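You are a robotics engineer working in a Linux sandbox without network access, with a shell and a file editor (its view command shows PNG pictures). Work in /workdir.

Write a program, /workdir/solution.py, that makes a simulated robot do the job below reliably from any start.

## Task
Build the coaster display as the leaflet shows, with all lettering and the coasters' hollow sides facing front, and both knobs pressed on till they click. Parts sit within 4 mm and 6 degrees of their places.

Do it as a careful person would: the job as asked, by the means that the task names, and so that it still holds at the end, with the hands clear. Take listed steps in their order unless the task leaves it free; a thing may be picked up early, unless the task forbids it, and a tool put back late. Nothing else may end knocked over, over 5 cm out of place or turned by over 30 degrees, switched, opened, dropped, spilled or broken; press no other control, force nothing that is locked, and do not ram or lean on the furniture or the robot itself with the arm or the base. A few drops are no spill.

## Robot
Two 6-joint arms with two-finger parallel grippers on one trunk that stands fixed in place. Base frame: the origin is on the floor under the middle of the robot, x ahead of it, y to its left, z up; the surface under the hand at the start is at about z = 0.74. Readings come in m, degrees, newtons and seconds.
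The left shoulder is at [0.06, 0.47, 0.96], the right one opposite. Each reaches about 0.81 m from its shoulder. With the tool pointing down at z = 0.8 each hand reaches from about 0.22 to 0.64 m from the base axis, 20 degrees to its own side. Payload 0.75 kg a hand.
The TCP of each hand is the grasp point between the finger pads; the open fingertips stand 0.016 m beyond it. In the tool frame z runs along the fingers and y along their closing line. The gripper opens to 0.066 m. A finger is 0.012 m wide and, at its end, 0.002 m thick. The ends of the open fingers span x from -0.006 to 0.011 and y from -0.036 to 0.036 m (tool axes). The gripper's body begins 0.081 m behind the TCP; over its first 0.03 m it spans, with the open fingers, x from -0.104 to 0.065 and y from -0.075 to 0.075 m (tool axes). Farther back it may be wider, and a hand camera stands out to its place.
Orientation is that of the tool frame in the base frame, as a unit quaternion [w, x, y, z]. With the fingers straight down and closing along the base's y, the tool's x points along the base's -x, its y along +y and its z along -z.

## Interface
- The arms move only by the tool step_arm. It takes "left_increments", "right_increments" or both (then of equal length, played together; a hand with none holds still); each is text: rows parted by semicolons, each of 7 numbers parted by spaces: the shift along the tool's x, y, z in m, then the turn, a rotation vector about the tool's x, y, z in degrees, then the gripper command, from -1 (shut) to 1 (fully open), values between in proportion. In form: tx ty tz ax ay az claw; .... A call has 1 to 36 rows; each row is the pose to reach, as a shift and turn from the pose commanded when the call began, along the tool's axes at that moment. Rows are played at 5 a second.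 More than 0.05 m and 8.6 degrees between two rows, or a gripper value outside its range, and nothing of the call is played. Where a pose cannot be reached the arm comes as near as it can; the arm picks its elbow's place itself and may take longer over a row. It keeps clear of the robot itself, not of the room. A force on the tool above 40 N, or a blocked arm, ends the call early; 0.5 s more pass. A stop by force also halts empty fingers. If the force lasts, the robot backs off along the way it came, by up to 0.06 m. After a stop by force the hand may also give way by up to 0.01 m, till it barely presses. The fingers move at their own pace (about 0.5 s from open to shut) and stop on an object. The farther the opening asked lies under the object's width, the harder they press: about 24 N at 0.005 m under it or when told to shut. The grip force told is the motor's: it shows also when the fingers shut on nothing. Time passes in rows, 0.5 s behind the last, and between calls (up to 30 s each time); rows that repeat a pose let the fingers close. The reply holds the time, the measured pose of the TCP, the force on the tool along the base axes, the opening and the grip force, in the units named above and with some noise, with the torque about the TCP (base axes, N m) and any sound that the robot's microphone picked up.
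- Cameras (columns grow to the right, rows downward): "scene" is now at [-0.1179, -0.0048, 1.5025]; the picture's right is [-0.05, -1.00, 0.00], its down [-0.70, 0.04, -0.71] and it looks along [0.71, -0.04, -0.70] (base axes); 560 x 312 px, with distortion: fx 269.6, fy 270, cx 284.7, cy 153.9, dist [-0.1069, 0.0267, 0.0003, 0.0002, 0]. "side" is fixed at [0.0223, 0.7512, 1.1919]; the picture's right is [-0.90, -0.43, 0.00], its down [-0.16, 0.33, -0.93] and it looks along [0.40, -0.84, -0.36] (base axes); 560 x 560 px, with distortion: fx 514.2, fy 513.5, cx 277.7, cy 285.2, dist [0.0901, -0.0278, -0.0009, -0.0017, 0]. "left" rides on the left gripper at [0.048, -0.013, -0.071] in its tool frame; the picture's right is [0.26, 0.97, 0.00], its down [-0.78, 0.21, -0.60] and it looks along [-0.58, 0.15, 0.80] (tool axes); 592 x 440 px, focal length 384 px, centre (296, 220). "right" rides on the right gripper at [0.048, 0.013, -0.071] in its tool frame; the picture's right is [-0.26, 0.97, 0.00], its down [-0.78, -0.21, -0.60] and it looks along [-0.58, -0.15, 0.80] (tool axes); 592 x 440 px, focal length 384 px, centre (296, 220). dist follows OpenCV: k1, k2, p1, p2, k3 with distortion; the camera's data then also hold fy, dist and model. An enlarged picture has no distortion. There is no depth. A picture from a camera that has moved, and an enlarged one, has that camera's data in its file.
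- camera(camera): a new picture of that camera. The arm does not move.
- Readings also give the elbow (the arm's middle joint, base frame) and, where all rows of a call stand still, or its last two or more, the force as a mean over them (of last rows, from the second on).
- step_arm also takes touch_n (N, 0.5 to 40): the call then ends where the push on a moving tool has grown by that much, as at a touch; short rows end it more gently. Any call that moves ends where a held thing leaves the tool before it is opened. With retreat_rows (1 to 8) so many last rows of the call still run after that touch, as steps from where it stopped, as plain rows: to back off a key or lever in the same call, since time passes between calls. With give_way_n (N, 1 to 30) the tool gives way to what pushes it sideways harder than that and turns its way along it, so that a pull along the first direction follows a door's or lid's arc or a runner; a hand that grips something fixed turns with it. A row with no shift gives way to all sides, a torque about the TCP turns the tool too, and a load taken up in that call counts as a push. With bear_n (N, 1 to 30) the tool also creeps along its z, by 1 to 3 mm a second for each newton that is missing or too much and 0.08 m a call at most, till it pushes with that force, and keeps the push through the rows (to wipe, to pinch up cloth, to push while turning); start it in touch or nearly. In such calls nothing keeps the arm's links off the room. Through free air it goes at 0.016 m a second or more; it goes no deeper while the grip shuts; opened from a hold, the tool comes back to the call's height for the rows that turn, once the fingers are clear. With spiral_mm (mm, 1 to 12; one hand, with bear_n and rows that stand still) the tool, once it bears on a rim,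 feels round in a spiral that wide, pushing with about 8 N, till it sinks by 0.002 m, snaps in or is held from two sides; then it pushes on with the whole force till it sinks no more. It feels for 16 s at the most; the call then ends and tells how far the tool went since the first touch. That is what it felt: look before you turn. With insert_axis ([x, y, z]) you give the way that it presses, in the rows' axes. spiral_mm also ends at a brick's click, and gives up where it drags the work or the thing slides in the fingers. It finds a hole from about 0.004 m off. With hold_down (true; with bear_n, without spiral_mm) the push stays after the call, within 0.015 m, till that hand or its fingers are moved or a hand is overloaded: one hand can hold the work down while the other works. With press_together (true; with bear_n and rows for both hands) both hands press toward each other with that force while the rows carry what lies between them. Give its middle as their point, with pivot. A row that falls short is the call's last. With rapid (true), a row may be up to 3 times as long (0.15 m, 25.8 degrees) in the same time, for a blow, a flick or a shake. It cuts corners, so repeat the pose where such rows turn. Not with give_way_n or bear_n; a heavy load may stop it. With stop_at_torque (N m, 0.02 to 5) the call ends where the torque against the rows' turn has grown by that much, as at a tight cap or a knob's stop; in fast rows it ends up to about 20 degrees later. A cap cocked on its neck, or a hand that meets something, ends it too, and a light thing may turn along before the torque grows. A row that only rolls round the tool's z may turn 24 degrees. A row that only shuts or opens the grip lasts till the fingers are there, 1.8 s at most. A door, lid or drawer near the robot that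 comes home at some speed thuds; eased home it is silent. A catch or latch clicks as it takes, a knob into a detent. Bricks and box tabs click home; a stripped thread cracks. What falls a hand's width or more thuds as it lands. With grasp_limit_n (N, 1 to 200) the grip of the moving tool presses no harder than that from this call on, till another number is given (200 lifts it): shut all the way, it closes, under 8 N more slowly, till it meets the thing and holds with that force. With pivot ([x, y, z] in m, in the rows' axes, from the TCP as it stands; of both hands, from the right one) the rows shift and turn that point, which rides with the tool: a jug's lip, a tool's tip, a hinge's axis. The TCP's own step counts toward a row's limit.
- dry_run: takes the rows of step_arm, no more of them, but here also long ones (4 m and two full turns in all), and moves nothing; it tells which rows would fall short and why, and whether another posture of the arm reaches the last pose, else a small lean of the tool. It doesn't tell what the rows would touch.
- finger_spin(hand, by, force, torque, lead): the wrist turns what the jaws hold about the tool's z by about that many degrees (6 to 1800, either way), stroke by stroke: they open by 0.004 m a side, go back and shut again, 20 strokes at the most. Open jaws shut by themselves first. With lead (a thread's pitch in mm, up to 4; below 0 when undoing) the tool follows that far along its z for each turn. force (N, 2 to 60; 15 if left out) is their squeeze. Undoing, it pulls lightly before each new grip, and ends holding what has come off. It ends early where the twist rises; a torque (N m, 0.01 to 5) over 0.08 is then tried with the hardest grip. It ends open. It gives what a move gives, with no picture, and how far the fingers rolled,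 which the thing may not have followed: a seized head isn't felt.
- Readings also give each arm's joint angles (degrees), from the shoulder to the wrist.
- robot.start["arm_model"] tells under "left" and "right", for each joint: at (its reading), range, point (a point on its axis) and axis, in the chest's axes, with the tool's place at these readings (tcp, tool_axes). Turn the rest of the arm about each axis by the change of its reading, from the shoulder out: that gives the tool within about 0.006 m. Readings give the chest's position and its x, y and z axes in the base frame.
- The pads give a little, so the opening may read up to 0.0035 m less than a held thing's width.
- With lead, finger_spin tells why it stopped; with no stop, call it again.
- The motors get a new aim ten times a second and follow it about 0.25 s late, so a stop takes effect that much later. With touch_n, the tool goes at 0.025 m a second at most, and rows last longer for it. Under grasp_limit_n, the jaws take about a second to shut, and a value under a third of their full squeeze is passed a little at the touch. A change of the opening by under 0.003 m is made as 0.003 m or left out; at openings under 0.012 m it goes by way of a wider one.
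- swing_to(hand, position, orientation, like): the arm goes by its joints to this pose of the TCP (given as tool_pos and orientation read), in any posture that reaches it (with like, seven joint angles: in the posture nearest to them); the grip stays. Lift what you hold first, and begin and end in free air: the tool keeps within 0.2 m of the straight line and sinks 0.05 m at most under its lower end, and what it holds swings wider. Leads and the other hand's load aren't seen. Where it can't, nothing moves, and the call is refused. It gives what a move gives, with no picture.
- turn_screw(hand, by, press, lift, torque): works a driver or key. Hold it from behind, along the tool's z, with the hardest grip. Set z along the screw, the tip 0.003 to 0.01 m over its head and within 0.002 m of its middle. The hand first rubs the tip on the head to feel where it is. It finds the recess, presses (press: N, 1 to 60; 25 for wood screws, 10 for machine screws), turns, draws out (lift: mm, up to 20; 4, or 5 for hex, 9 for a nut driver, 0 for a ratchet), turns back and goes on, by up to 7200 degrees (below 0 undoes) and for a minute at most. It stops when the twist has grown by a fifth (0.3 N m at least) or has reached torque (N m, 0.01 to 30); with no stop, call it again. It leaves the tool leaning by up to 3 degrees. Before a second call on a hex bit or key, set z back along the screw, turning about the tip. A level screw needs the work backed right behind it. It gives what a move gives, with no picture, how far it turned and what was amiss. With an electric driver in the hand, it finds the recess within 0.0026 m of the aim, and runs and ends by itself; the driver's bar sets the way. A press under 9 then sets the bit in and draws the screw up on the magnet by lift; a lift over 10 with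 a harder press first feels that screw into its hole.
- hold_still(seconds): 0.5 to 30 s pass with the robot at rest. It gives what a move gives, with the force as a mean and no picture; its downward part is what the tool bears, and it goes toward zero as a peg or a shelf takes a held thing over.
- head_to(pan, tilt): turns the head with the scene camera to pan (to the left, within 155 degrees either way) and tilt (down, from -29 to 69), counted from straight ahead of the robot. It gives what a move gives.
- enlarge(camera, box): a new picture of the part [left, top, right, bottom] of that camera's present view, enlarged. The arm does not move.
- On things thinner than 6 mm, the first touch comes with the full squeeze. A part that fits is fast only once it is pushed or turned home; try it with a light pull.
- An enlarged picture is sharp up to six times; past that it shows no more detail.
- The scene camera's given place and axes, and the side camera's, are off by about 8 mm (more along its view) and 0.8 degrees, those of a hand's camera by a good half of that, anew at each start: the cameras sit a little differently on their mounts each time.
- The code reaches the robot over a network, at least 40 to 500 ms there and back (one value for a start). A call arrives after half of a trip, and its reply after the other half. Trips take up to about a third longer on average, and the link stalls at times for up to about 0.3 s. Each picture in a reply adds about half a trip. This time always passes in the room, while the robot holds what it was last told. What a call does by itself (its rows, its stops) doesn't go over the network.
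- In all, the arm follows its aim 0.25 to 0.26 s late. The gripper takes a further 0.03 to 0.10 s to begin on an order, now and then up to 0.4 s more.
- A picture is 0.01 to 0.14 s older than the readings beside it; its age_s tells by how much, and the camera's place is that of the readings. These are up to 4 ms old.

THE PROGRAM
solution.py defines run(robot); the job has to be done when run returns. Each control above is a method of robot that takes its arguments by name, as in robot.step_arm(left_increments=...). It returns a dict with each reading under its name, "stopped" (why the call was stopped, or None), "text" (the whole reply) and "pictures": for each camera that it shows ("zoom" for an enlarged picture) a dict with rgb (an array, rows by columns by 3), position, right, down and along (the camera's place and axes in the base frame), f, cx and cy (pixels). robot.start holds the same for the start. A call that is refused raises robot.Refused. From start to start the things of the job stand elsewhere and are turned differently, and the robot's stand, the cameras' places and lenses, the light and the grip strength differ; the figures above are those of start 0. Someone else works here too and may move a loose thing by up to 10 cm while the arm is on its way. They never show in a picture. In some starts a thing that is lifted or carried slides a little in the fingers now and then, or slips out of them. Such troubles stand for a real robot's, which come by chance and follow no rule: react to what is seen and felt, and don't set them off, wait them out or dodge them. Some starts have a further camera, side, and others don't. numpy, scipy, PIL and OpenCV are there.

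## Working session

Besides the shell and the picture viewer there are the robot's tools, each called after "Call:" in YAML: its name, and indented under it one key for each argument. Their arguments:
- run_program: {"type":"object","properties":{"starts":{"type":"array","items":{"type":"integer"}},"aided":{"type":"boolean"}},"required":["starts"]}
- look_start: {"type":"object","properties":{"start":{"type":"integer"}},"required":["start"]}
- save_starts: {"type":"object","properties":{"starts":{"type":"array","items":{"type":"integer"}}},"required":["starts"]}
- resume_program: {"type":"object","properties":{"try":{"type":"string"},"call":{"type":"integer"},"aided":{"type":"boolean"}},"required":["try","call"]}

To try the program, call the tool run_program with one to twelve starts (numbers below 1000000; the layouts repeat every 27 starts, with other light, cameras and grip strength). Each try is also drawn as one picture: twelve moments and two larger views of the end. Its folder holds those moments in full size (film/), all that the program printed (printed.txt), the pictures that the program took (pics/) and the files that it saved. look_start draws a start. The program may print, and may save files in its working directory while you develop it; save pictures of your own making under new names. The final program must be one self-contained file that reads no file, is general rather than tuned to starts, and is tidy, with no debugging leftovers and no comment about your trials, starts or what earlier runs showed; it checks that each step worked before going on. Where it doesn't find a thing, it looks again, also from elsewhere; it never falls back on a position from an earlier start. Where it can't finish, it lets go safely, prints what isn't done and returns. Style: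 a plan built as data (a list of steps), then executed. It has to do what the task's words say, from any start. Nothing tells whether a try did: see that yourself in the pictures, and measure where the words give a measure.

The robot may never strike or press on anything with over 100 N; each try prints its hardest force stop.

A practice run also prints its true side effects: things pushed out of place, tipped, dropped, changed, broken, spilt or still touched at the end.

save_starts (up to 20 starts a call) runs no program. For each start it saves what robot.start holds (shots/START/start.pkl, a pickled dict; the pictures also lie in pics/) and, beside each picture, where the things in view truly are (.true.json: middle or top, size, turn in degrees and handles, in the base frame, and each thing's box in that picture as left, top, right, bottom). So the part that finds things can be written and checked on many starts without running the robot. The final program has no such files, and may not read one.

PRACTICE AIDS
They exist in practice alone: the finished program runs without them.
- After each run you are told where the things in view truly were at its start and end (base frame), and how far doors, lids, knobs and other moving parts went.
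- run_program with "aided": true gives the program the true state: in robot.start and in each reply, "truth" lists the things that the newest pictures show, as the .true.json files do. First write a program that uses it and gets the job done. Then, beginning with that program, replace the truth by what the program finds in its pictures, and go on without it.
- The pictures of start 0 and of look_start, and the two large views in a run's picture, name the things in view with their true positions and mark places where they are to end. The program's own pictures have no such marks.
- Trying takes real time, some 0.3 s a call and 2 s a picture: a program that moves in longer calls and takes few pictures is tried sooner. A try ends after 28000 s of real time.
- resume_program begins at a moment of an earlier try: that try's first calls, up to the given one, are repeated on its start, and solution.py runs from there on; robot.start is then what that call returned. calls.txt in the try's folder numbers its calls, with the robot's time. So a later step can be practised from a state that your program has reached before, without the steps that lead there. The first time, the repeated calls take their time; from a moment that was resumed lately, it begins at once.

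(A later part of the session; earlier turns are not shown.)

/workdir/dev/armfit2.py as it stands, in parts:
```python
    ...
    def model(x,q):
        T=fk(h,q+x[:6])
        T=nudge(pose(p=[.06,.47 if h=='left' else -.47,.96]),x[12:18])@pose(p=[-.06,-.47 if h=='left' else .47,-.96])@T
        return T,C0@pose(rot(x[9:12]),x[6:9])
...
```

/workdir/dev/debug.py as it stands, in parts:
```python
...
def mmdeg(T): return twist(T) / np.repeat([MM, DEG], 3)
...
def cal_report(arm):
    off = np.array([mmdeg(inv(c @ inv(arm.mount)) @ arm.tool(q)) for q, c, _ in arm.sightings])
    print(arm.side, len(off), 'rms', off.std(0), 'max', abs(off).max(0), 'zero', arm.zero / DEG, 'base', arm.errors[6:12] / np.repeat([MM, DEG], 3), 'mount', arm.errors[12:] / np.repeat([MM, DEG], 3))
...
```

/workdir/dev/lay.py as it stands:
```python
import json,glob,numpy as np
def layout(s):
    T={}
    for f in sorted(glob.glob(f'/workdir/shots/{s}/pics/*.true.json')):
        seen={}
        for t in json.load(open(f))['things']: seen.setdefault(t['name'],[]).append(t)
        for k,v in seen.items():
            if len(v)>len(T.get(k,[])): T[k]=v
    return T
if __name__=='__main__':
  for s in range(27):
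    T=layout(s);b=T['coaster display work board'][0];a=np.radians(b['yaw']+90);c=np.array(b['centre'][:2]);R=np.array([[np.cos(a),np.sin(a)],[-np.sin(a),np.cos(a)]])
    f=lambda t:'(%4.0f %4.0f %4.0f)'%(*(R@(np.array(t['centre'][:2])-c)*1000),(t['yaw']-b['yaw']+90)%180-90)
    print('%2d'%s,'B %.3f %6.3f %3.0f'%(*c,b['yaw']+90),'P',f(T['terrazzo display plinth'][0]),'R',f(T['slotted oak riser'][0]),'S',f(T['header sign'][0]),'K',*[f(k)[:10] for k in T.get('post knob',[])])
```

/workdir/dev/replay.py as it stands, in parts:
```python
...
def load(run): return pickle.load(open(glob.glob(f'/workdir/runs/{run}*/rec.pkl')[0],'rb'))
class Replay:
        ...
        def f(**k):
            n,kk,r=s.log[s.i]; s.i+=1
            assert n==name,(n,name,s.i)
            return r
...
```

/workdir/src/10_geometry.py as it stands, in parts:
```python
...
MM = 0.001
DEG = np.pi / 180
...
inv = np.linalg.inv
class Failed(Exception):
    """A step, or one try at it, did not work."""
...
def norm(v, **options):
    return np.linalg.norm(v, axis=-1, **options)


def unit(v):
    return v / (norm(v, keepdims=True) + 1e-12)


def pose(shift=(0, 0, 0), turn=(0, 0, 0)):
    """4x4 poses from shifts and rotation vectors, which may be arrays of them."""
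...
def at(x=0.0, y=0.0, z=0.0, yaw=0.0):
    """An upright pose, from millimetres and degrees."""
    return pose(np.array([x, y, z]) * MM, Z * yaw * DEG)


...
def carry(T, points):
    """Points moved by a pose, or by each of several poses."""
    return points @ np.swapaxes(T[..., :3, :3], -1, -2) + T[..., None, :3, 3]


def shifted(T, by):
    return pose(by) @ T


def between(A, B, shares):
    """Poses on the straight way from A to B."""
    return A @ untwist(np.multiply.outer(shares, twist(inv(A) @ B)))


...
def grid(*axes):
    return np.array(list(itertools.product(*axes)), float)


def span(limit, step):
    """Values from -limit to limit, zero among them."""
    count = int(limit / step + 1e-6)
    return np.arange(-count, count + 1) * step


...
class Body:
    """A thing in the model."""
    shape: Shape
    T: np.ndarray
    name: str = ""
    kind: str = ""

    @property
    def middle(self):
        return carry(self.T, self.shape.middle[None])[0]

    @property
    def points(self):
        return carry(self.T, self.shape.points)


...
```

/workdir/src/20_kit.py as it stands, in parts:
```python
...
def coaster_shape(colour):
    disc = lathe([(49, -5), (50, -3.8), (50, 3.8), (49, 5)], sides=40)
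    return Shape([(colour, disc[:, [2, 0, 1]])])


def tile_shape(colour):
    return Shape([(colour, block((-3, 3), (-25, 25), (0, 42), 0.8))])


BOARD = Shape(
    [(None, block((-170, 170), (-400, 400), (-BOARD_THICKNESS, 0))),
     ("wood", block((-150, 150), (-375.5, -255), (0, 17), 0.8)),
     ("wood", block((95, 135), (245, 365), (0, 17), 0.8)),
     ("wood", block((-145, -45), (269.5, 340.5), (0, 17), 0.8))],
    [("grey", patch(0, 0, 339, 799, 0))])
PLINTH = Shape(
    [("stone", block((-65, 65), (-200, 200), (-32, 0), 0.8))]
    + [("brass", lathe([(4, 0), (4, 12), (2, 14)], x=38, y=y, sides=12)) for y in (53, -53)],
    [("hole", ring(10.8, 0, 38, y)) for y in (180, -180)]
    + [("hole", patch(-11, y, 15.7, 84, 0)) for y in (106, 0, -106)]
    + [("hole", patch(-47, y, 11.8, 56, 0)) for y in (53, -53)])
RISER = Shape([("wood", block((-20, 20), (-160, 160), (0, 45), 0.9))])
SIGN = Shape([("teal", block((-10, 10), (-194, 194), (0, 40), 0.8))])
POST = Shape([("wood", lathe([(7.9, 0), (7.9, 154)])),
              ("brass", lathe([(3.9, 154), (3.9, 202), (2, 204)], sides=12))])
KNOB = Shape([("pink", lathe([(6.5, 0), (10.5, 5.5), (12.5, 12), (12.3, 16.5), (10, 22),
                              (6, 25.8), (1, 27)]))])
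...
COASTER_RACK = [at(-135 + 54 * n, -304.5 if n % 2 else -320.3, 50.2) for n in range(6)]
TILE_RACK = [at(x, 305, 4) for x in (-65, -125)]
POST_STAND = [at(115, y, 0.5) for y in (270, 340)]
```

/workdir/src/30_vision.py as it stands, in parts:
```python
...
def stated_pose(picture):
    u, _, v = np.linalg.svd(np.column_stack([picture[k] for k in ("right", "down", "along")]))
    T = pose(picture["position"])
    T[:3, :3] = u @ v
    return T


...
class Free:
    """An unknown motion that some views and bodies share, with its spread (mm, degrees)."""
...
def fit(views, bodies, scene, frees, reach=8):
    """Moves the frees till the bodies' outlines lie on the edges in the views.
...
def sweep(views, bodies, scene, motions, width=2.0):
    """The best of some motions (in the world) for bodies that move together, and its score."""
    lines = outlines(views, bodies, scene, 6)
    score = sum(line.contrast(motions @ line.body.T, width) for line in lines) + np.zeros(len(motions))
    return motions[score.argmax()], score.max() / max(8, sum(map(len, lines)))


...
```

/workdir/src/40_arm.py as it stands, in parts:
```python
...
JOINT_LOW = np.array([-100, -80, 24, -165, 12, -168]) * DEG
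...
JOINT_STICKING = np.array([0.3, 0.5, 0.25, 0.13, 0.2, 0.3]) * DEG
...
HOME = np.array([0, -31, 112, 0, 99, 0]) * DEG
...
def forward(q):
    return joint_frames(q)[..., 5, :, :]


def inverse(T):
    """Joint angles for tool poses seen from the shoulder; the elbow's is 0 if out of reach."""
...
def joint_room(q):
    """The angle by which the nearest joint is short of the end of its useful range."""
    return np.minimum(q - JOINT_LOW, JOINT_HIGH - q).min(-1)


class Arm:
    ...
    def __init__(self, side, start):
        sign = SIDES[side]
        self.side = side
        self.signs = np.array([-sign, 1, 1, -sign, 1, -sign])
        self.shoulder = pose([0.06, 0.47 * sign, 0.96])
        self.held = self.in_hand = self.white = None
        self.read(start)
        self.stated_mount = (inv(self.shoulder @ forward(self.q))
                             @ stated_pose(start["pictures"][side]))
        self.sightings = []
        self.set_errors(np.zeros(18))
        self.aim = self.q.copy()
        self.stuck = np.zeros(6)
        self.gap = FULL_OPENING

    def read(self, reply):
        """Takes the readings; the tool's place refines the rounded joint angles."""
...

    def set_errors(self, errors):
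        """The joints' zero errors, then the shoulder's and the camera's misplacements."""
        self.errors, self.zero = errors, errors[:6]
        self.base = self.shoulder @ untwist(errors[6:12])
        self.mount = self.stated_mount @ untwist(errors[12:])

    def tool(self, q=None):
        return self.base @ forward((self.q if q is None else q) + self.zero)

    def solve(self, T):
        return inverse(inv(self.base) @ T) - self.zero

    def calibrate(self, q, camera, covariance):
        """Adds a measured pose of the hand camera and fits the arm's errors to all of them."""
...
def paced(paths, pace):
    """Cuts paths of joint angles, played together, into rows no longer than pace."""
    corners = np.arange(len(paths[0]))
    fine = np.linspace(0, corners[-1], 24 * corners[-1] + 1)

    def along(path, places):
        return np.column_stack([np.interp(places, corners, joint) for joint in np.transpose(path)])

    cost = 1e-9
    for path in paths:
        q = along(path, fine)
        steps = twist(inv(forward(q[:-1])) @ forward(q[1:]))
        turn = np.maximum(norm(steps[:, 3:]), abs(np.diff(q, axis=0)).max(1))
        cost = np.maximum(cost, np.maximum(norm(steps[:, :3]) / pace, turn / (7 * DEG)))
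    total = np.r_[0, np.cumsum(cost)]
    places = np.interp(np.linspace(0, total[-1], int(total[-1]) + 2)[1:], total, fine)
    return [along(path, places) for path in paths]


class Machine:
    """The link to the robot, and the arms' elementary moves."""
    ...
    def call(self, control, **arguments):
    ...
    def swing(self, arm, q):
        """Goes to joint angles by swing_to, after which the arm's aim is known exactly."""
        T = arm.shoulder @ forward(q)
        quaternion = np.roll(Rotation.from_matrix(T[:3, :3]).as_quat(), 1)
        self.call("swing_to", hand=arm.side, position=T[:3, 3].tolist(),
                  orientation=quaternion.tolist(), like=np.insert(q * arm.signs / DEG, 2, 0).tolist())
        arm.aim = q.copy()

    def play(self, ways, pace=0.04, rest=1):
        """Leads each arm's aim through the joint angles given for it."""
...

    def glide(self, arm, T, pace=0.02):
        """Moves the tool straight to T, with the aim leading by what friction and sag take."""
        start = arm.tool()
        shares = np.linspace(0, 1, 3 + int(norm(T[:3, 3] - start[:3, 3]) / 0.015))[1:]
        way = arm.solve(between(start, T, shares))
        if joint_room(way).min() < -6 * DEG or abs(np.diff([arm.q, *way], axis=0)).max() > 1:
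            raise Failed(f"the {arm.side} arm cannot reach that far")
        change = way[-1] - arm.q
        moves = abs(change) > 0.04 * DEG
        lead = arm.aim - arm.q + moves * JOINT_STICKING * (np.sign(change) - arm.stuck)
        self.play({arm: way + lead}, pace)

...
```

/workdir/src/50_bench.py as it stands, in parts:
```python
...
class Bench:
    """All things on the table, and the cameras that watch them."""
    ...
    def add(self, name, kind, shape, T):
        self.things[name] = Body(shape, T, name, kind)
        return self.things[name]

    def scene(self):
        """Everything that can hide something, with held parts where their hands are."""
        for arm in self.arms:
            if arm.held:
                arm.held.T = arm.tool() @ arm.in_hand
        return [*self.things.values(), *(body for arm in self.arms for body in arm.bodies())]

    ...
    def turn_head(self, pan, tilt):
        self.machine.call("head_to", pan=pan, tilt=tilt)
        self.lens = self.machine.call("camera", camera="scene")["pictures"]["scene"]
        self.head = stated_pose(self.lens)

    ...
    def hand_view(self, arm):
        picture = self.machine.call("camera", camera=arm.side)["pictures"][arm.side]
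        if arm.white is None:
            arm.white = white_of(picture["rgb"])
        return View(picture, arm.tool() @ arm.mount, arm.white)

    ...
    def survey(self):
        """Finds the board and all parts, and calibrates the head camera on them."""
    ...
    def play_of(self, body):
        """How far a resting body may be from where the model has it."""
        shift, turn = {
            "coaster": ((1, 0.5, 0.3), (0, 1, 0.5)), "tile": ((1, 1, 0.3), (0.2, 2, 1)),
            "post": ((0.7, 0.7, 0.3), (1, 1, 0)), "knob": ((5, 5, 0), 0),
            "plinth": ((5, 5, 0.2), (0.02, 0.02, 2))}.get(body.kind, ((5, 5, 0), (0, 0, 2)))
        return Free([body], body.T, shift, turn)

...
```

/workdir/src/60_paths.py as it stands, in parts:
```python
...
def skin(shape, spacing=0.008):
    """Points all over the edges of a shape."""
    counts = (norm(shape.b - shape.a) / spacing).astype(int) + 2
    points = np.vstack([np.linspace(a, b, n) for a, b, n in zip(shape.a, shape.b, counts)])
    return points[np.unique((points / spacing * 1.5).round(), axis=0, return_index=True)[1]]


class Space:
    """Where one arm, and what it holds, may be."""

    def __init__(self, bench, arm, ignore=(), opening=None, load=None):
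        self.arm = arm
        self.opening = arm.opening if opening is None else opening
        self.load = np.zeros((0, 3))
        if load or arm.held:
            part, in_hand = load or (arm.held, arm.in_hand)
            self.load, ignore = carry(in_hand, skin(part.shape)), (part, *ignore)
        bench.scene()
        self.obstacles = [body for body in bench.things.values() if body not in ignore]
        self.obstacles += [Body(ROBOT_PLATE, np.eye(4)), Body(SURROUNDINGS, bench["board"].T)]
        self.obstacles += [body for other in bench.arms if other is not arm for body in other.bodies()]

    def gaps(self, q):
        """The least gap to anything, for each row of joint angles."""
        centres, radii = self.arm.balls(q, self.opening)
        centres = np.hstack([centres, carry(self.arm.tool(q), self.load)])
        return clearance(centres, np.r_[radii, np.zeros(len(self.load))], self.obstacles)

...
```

```bash
cd /workdir; python - <<'EOF'
p='src/40_arm.py';s=open(p).read()
s=s.replace('''        self.stated_mount = (inv(self.shoulder @ forward(self.q))
                             @ stated_pose(start["pictures"][side]))
''','''        self.stated_mount = (at(yaw=-14.87 * sign) @ pose([0.0497, 0, -0.071], -36.66 * DEG * Y)
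                             @ at(yaw=90))
''')
s=s.replace('''    def set_errors(self, errors):''','''    def read_picture(self, picture):
        """Takes the joint angles from the stated place of the hand camera, which is fresher."""
        q = inverse(inv(self.shoulder) @ stated_pose(picture) @ inv(self.stated_mount))
        if abs(q - self.q).max() < 3 * DEG:
            self.q = q

    def set_errors(self, errors):''')
open(p,'w').write(s)
p='src/50_bench.py';s=open(p).read()
s=s.replace('''        if arm.white is None:
''','''        arm.read_picture(picture)
        if arm.white is None:
''')
open(p,'w').write(s)
EOF
cat > dev/x.py <<'EOF'
exec(open('dev/replay.py').read())
R=Replay(sys.argv[1]);m=Machine(R);b=Bench(m)
for arm in m.arms: m.swing(arm,HOME)
b.turn_head(0,52);zs=b.survey();things=list(b.things.values())
V=[]
while R.i<len(R.log):
    n,k,r=R.log[R.i]
    if n=='camera':
        arm=m.arms[k['camera']=='right'];view=b.hand_view(arm)
        reach = 9 if len(arm.sightings) < 3 else 3
        turns = grid(span(reach, 0.5), span(reach, 0.5), span(reach * 0.7, 2)) * DEG
        motion, _ = sweep([view], things, b.scene(), view.T @ pose(turn=turns) @ inv(view.T), 3)
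        view.T = inv(motion) @ view.T
        for pixels in (14, 6): cov = fit([view], things, b.scene(), [Free([view], view.T, 15, 3)], pixels)
        arm.calibrate(arm.q, view.T, cov);V.append((arm,arm.q,view))
    else: m.call(n)
for a in m.arms: cal_report(a)
t=time.time()
for rep in range(2):
    old={n:x.T.copy() for n,x in b.things.items()};h=zs[0].T
    hv=[v for _,_,v in V]
    frees=[Free([v],v.T,5,1) for v in hv]+[Free(zs,zs[0].T,5,.5)]+[b.play_of(x) for x in things[1:]]
    C=fit(hv+zs,things,things,frees,4)
    print(time.time()-t,'head',mmdeg(inv(h)@zs[0].T))
    for n,x in b.things.items(): print('  ',n,mmdeg(inv(old[n])@x.T),mmdeg(inv(b['board'].T)@x.T)) if rep==0 else 0
    for a in m.arms: a.sightings=[]
    for i,(a,q,v) in enumerate(V): a.calibrate(q,v.T,C[6*i:6*i+6,6*i:6*i+6])
    for a in m.arms: cal_report(a)
pickle.dump((V,zs,b.things),open('/tmp/v.pkl','wb'))
EOF
python dev/x.py 009
```

```text
left 12 rms [1.02 1.57 0.64 0.4  0.28 0.22] max [1.81 3.33 1.54 0.81 0.66 0.68] zero [ 0.16 -0.06 -0.14  0.54  2.38  1.37] base [10.94 -6.24 -0.1  -0.01  0.35  0.04] mount [-1.81  1.06 -0.22 -0.03 -0.11  0.04]
right 12 rms [1.18 0.7  0.62 0.17 0.16 0.26] max [3.46 1.55 1.21 0.49 0.42 0.85] zero [-0.59  0.36 -0.13  2.94 -1.96  0.91] base [ 0.26 -4.82  0.21  0.14 -0.05 -0.15] mount [1.55 2.45 3.26 0.17 0.07 0.1 ]
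3.7910728454589844 head [ 1.26  0.09 -0.27 -0.01 -0.06  0.02]
   board [ 0.  0.  0. -0.  0. -0.] [ 0.  0.  0. -0.  0. -0.]
   purple coaster [-0.22 -0.3  -0.15 -0.   -0.07  0.15] [ -26.22 -320.18   50.68   -0.04    0.02    0.37]
   blue coaster [ 0.23 -0.17 -0.4   0.   -0.06  0.74] [ 135.99 -304.49   50.07   -0.01    0.15    0.67]
   green coaster [-0.2  -0.39 -0.2   0.   -0.23  0.2 ] [-134.37 -320.05   50.81   -0.01   -0.17    0.4 ]
   yellow coaster [-0.09  0.02  0.05 -0.   -0.36  0.75] [  27.87 -304.22   50.58   -0.01    0.16    0.31]
   orange coaster [-0.07 -0.13 -0.19  0.   -0.24  0.52] [ -80.36 -304.03   50.8     0.01   -0.11    0.31]
   red coaster [-0.17 -0.24  0.19  0.   -0.4   0.29] [  81.87 -320.05   50.56   -0.01    0.3     0.52]
   black tile [-0.2   0.06 -0.6  -0.01  0.88 -0.27] [-65.44 304.79   4.16   0.01   0.99   0.26]
   white tile [-0.02 -0.1  -0.02  0.02 -0.27  0.03] [-125.01  304.85    4.93    0.02   -0.36    0.49]
   post 1 [-0.01  0.14  0.13  0.16 -0.2  -0.  ] [115.11 270.07   0.58  -0.     0.16   0.  ]
   post 2 [ 0.13  0.13  0.01  0.08 -0.1   0.  ] [115.31 339.87   0.66  -0.09   0.11  -0.  ]
   riser [-0.29 -0.2  -0.    0.    0.   -0.03] [-39.53   0.18  -0.     0.     0.     0.02]
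   sign [-0.33 -0.21  0.    0.    0.   -0.02] [-119.54    0.08    0.      0.      0.     -0.  ]
   plinth [-0.89 -0.14  0.06 -0.    0.   -0.01] [84.99  0.11 41.95 -0.    0.01  0.04]
   knob 1 [-0.35 -0.13 -0.   -0.    0.    0.  ] [ 25.34 339.87  -0.    -0.     0.     0.  ]
   knob 2 [ 1.54  0.44 -0.   -0.    0.    0.  ] [ 26.28 247.92   0.    -0.     0.     0.  ]
left 12 rms [0.57 0.82 0.36 0.2  0.2  0.08] max [1.33 1.79 0.85 0.48 0.54 0.13] zero [ 0.15 -0.06 -0.13  0.52  2.36  1.41] base [10.23 -5.89  0.3   0.02  0.33  0.04] mount [-1.96  0.99  0.68 -0.02 -0.08  0.07]
right 12 rms [0.7  0.58 0.41 0.11 0.1  0.14] max [1.61 1.22 0.74 0.24 0.24 0.44] zero [-0.61  0.25 -0.11  2.95 -1.96  0.89] base [-0.77 -5.02  0.66  0.09  0.01 -0.15] mount [1.58 2.1  4.24 0.17 0.06 0.1 ]
7.8976099491119385 head [ 0.33  0.27 -0.01  0.01 -0.02 -0.  ]
left 12 rms [0.48 0.73 0.33 0.17 0.17 0.06] max [1.11 1.56 0.78 0.4  0.44 0.11] zero [ 0.15 -0.05 -0.13  0.52  2.36  1.4 ] base [10.14 -5.97  0.22  0.03  0.31  0.04] mount [-1.97  1.08  0.64 -0.01 -0.08  0.07]
right 12 rms [0.67 0.59 0.4  0.11 0.1  0.13] max [1.4  1.22 0.72 0.22 0.23 0.4 ] zero [-0.6   0.24 -0.11  2.95 -1.97  0.9 ] base [-0.8  -5.22  0.59  0.09  0.01 -0.15] mount [1.57 2.1  4.32 0.18 0.07 0.1 ]
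```

```bash
cd /workdir; python - <<'EOF'
p='src/40_arm.py';s=open(p).read()
s=s.replace('self.base','self.T')
s=s.replace('''        cost = np.maximum(cost, np.maximum(norm(steps[:, :3]) / pace, turn / (7 * DEG)))''','''        cost = np.maximum(cost, np.maximum(norm(steps[:, :3]) / pace, turn / min(7 * DEG, 4 * pace)))''')
a=s.index('    def glide(');s=s[:a]+'''    def steer(self, arm, way, pace):
        """Moves the joints along a way, with the aim leading by what friction and sag take."""
        way = np.array(way)
        if joint_room(way).min() < -6 * DEG or abs(np.diff([arm.q, *way], axis=0)).max() > 1:
            raise Failed(f"the {arm.side} arm cannot reach that far")
        change = way[-1] - arm.q
        turning = (abs(change) > 0.08 * DEG) * (np.sign(change) - arm.stuck)
        self.play({arm: way + arm.aim - arm.q + turning * JOINT_STICKING}, pace)

    def glide(self, arm, T, pace=0.012):
        """Moves the tool straight to T."""
        count = 2 + int(norm((T - arm.tool())[:3, 3]) / 0.015)
        self.steer(arm, arm.solve(between(arm.tool(), T, np.arange(1, count + 1) / count)), pace)

    def close_in(self, arm, T):
        """Arrives at T precisely: in ever shorter steps, in which no joint turns back."""
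        goal = arm.solve(T)
        left = arm.q - goal
        least = np.array([0.4, 0.4, 0.5, 0.6, 0.6, 0.8]) * DEG
        left = np.where(abs(left) < least, -np.copysign(least, arm.stuck), left)
        for share in (0.6, 0.3, 0.12, 0.0, 0.0):
            target = goal + share * left
            if share < 0.2:
                target = np.where((arm.q - target) / left > -0.1 * least / abs(left),
                                  np.where((arm.q - target) * left > 0, target, arm.q), target)
            self.steer(arm, [target], 0.0025)
'''
open(p,'w').write(s)
p='src/10_geometry.py';s=open(p).read()
s=s.replace('''    kind: str = ""
''','''    kind: str = ""
    base: "Body" = None
''').replace('''    """A thing in the model."""''','''    """A thing in the model; base is the body that it rests on."""''')
open(p,'w').write(s)
EOF
cat >> src/20_kit.py <<'EOF'

# Where the leaflet puts each part, seen from the middle of the plinth's top.
SEATS = {
    "riser": at(38, 0, 0),
    "post 1": at(38, -180, -25),
    "post 2": at(38, 180, -25),
    "black tile": at(-47, 53, -12),
    "white tile": at(-47, -53, -12),
    "purple coaster": at(38, 106, 75),
    "blue coaster": at(38, 0, 75),
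    "green coaster": at(38, -106, 75),
    "yellow coaster": at(-11, 106, 30),
    "orange coaster": at(-11, 0, 30),
    "red coaster": at(-11, -106, 30),
    "sign": at(38, 0, 129),
    "knob 1": at(38, -180, 169),
    "knob 2": at(38, 180, 169),
}

FINGERS_DOWN = pose(turn=np.pi * unit(X + Y))


def grasps(points, tilts):
    """Tool poses on a part that close along its x, tilted about it, either way round."""
    return np.array([at(*point) @ pose(turn=X * tilt * DEG) @ FINGERS_DOWN @ at(yaw=roll)
                     for point in points for tilt in tilts for roll in (0, 180)])


def spins(axis, step):
    return pose(turn=np.outer(np.arange(0, 360, step) * DEG, axis))


@dataclass
class Kind:
    """How parts of one kind are handled; lengths in millimetres."""
    width: float            # between the fingers
    grasps: np.ndarray
    turns: np.ndarray       # the turns that leave the part looking the same
    sink: float             # how far it goes down from first touch to its seat
    slack: float = 9        # between each open finger and the part


KINDS = {
    "riser": Kind(40, grasps([(0, 0, 38)], span(35, 5)), spins(Z, 180), 14),
    "sign": Kind(20, grasps([(0, 0, 34)], span(35, 5)), spins(Z, 360), 50),
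    "post": Kind(16, grasps([(0, 0, z) for z in (100, 120, 140)], range(0, 101, 10)), spins(Z, 10), 25),
    "tile": Kind(6, grasps([(0, 0, 42)], span(45, 5)), spins(Z, 360), 12),
    "coaster": Kind(10, grasps([(0, 0, 41)], [0]), spins(X, 5), 20),
    "knob": Kind(25, grasps([(0, 0, 14)], range(0, 51, 10)) @ at(z=-8), spins(Z, 15), 10),
}
EOF
cat > src/70_choice.py <<'EOF'


# ---------------------------------------------------------------------------
# Choosing hands and grasps
# ---------------------------------------------------------------------------

BACK_OFF = at(z=-45)
HOVER = 18 * MM


def open_gap(part):
    kind = KINDS[part.kind]
    return (kind.width + 2 * kind.slack) * MM


def strain(arm, tools):
    """How awkward these tool poses are for an arm; infinite where it cannot take them."""
    q = arm.solve(tools)
    room = joint_room(q)
    stretch = np.maximum(0, 1 - (q[..., 2] - JOINT_LOW[2]) / (35 * DEG))
    camera_level = 1 + (tools @ arm.mount)[..., 2, 2]
    cost = (3 * stretch ** 2 + 2 * np.maximum(0, 1 - room / (15 * DEG)) ** 2
            + 0.6 * (1 + tools[..., 2, 2]) + 0.6 * camera_level ** 2)
    return np.where(room > 0, cost, np.inf)


def visit_costs(bench, arm, part, T, holds, lift):
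    """For each way to hold a part, the cost of taking it from T or of leaving it there."""
    tools = T @ holds
    backed, lifted = tools @ BACK_OFF, shifted(tools, Z * lift)
    cost = np.maximum.reduce([strain(arm, poses) for poses in (tools, backed, lifted)])
    q = arm.solve(np.array([tools, backed, lifted]))
    cost[abs(q - q[0]).max((0, 2)) > 50 * DEG] = np.inf
    fine = np.isfinite(cost)
    if fine.any():
        around = Space(bench, arm, [part], open_gap(part), loaded=False)
        gap = np.minimum(around.gaps(q[1, fine]), around.gaps(q[2, fine]))
        gap = np.minimum(gap, around.gaps(q[0, fine]))
        around.obstacles = [Body(part.shape, T)]
        gap = np.minimum(gap, around.gaps(q[0, fine]) + 4 * MM * (around.gaps(q[0, fine]) > 4 * MM))
        around.obstacles = [Body(part.shape, T)]
        cost[fine] += np.where(gap > 2.5 * MM, 4 * np.maximum(0, 1 - gap / (12 * MM)) ** 2, np.inf)
    return cost


def choose_grasp(bench, part, goal, lift, arms=None):
    """The cost, arm and grasp that serve best both to take a part and to leave it at goal."""
    kind = KINDS[part.kind]
    holds = kind.turns[None] @ kind.grasps[:, None]
    options = []
    for arm in arms or bench.arms:
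        take, leave = (visit_costs(bench, arm, part, T, holds.reshape(-1, 4, 4), height)
                       .reshape(holds.shape[:2]) for T, height in ((part.T, 0.04), (goal, lift)))
        total = take.min(1) + leave.min(1)
        best = total.argmin()
        options.append((total[best], arm, holds[best, take[best].argmin()],
                        holds[best, leave[best].argmin()]))
    return min(options, key=lambda option: option[0])
EOF
python - <<'EOF'
p='/workdir/src/60_paths.py';s=open(p).read()
s=s.replace('''ignore=(), opening=None, load=None):''','''ignore=(), opening=None, loaded=True):''')
s=s.replace('''        if load or arm.held:
            part, in_hand = load or (arm.held, arm.in_hand)
            self.load, ignore = carry(in_hand, skin(part.shape)), (part, *ignore)
''','''        if loaded and arm.held:
            self.load, ignore = carry(arm.in_hand, skin(arm.held.shape)), (arm.held, *ignore)
''')
open(p,'w').write(s)
EOF
cat > dev/fake.py <<'EOF'
exec(open('/workdir/dev/replay.py').read())
sys.path.insert(0,'/workdir/dev')
from lay import layout
def fake(s):
    class R: start=pickle.load(open(f'/workdir/shots/{s}/start.pkl','rb'))
    m=Machine(R);b=Bench(m);T=layout(s)
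    for a in m.arms: a.q=HOME.copy()
    def P(t,z,flip=0): return pose([*t['centre'][:2],z],Z*np.radians((t['yaw']+180)%180-90+180*flip))
    B=b.add('board','board',BOARD,P(T['coaster display work board'][0],.749)).T
    b.add('plinth','plinth',PLINTH,P(T['terrazzo display plinth'][0],.791,s%27 in(14,26)))
    b.add('riser','riser',RISER,P(T['slotted oak riser'][0],.749))
    b.add('sign','sign',SIGN,P(T['header sign'][0],.749,s%27 in(5,6,19,20,23,24)))
    for c,sl in zip(('green','orange','purple','yellow','red','blue'),COASTER_RACK): b.add(c+' coaster','coaster',coaster_shape(c),B@sl)
    for c,sl in zip(('black','white'),TILE_RACK): b.add(c+' tile','tile',tile_shape(c),B@sl)
    for i,sl in enumerate(POST_STAND): b.add(f'post {i+1}','post',POST,B@sl)
    for i,t in enumerate(sorted(T['post knob'],key=lambda t:t['centre'][1])): b.add(f'knob {i+1}','knob',KNOB,P(t,.749 if (inv(B)@P(t,0))[1,3]<.4 else .74))
    return b
EOF
cat > dev/x.py <<'EOF'
exec(open('dev/fake.py').read())
PX=float(sys.argv[1])
for s in (0,4,6,10,14,16,18,22,24,26):
    b=fake(s);B=b['board'].T;out=[];t0=time.time()
    def mv(n,goals,lift):
        p=b[n];o=[(*choose_grasp(b,p,g,lift),g) for g in goals];c,a,h1,h2,g=min(o,key=lambda x:x[0])
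        tl=lambda T:np.degrees(np.arccos(-T[2,2]))
        out.append('%s %s%.1f(%d,%d)'%(n[:2]+n[-1],a.side[0],c,tl(p.T@h1),tl(g@h2)) if c<99 else n[:2]+n[-1]+' XXXX');p.T=g
    rev=s in (14,26)
    mv('sign',[B@at(10,-505,-9,-90 if not rev else 90)],.02);mv('riser',[B@at(10,-445,-9,90)],.02)
    x=max(-100,(PX+.04*rev-B[0,3])/MM);y=np.clip(-B[1,3]/MM,-35,35)
    P=b['plinth'].T=B@at(x,y,42,180*rev)
    for n in SEATS:
        g=P@SEATS[n]
        if rev and n[:4] in('post','knob'): g=P@SEATS[n[:5]+str(3-int(n[5]))]
        mv(n,[g],KINDS[b[n].kind].sink*MM+HOVER)
    print(s,P[:2,3],*out,'%.0fs'%(time.time()-t0))
EOF
python dev/x.py 0.39
```

```text
0 [0.39 0.  ] sin r0.0(5,5) rir r0.1(5,5) rir r0.2(15,15) po1 l1.5(59,59) po2 l0.0(9,9) ble l0.0(5,5) whe l0.0(15,15) pur r0.2(4,44) blr r0.2(5,19) grr r0.0(4,4) yer r2.0(4,29) orr r1.8(4,9) rer r1.8(5,5) sin XXXX kn1 XXXX kn2 l1.0(0,0) 5s
4 [ 0.4 -0. ] sin r0.1(4,4) rir r0.6(20,20) rir r0.2(20,20) po1 l2.1(79,79) po2 l0.0(9,9) ble l0.0(5,5) whe l0.1(20,20) pur r0.2(4,49) blr r3.8(34,19) grr r0.0(4,4) yer r2.0(4,29) orr r1.8(4,9) rer r1.8(14,4) sin r3.3(24,24) kn1 XXXX kn2 l1.0(0,0) 4s
6 [0.39 0.05] sin r1.5(35,35) rir r1.5(35,35) rir r0.6(30,30) po1 l0.5(49,49) po2 l0.0(9,9) ble l0.0(5,5) whe l0.0(5,5) pur r0.5(4,54) blr r0.5(19,29) grr r0.0(4,9) yer XXXX orr r1.8(4,19) rer r1.8(4,4) sin XXXX kn1 l4.3(49,49) kn2 l1.0(0,0) 5s
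10 [0.39 0.  ] sin r0.1(4,4) rir r0.1(15,15) rir r0.2(15,15) po1 l1.5(59,59) po2 l0.1(19,19) ble l0.0(5,5) whe l0.1(15,15) pur r0.2(4,44) blr r0.7(29,19) grr r0.0(4,4) yer r2.0(4,29) orr r1.8(4,9) rer r1.8(5,5) sin r4.9(19,19) kn1 XXXX kn2 l1.0(0,0) 4s
14 [ 0.43 -0.01] sin r2.2(24,24) rir r0.2(4,4) rir r0.1(10,10) po1 l1.0(59,59) po2 l0.0(9,9) ble XXXX whe l0.1(19,19) pur r0.0(5,5) blr r0.1(0,15) grr r0.2(5,35) yer r1.8(5,5) orr r1.8(5,20) rer r5.4(5,30) sin r1.4(15,15) kn1 l7.9(49,49) kn2 l1.0(0,0) 5s
16 [ 0.39 -0.04] sin r0.0(5,5) rir r0.1(5,5) rir r0.1(10,10) po1 XXXX po2 l0.1(19,19) ble l0.0(5,5) whe l0.1(25,25) pur r0.2(4,34) blr r0.0(9,14) grr r0.0(5,5) yer r1.9(4,24) orr r1.8(4,4) rer r1.8(5,5) sin r1.0(19,19) kn1 XXXX kn2 l1.1(0,0) 4s
18 [0.39 0.02] sin r0.6(14,14) rir r1.1(30,30) rir r0.3(20,20) po1 l0.8(59,59) po2 l0.0(9,9) ble l0.0(5,5) whe l0.0(10,10) pur r0.3(4,49) blr r0.5(24,24) grr r0.0(4,4) yer r2.7(4,29) orr r1.8(4,14) rer r1.8(5,5) sin XXXX kn1 l5.9(49,49) kn2 l1.0(0,0) 4s
22 [ 0.39 -0.04] sin r0.1(0,0) rir r0.1(5,5) rir r0.1(10,10) po1 l4.3(69,69) po2 l0.1(19,19) ble l0.0(5,5) whe l0.1(25,25) pur r0.2(4,39) blr r0.0(4,14) grr r0.0(5,5) yer r1.9(4,24) orr r1.8(4,4) rer r1.8(5,5) sin r1.2(14,14) kn1 XXXX kn2 l1.1(0,0) 4s
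24 [ 0.41 -0.  ] sin r0.0(5,5) rir r0.2(15,15) rir r0.2(20,20) po1 l2.6(79,79) po2 l0.1(19,19) ble l0.0(5,5) whe l0.1(20,20) pur r0.2(4,49) blr r1.6(29,19) grr r0.0(4,4) yer r2.1(4,29) orr r1.8(4,9) rer r1.8(4,4) sin r3.3(24,24) kn1 XXXX kn2 l1.0(0,0) 4s
26 [ 0.43 -0.02] sin r0.0(4,4) rir r1.5(4,4) rir r0.1(5,5) po1 l1.7(69,69) po2 l0.1(19,19) ble XXXX whe XXXX pur r0.0(5,5) blr r2.9(24,10) grr r0.1(5,35) yer r1.8(5,5) orr r1.8(5,15) rer r2.9(0,30) sin r0.4(20,20) kn1 XXXX kn2 l1.0(0,0) 5s
```

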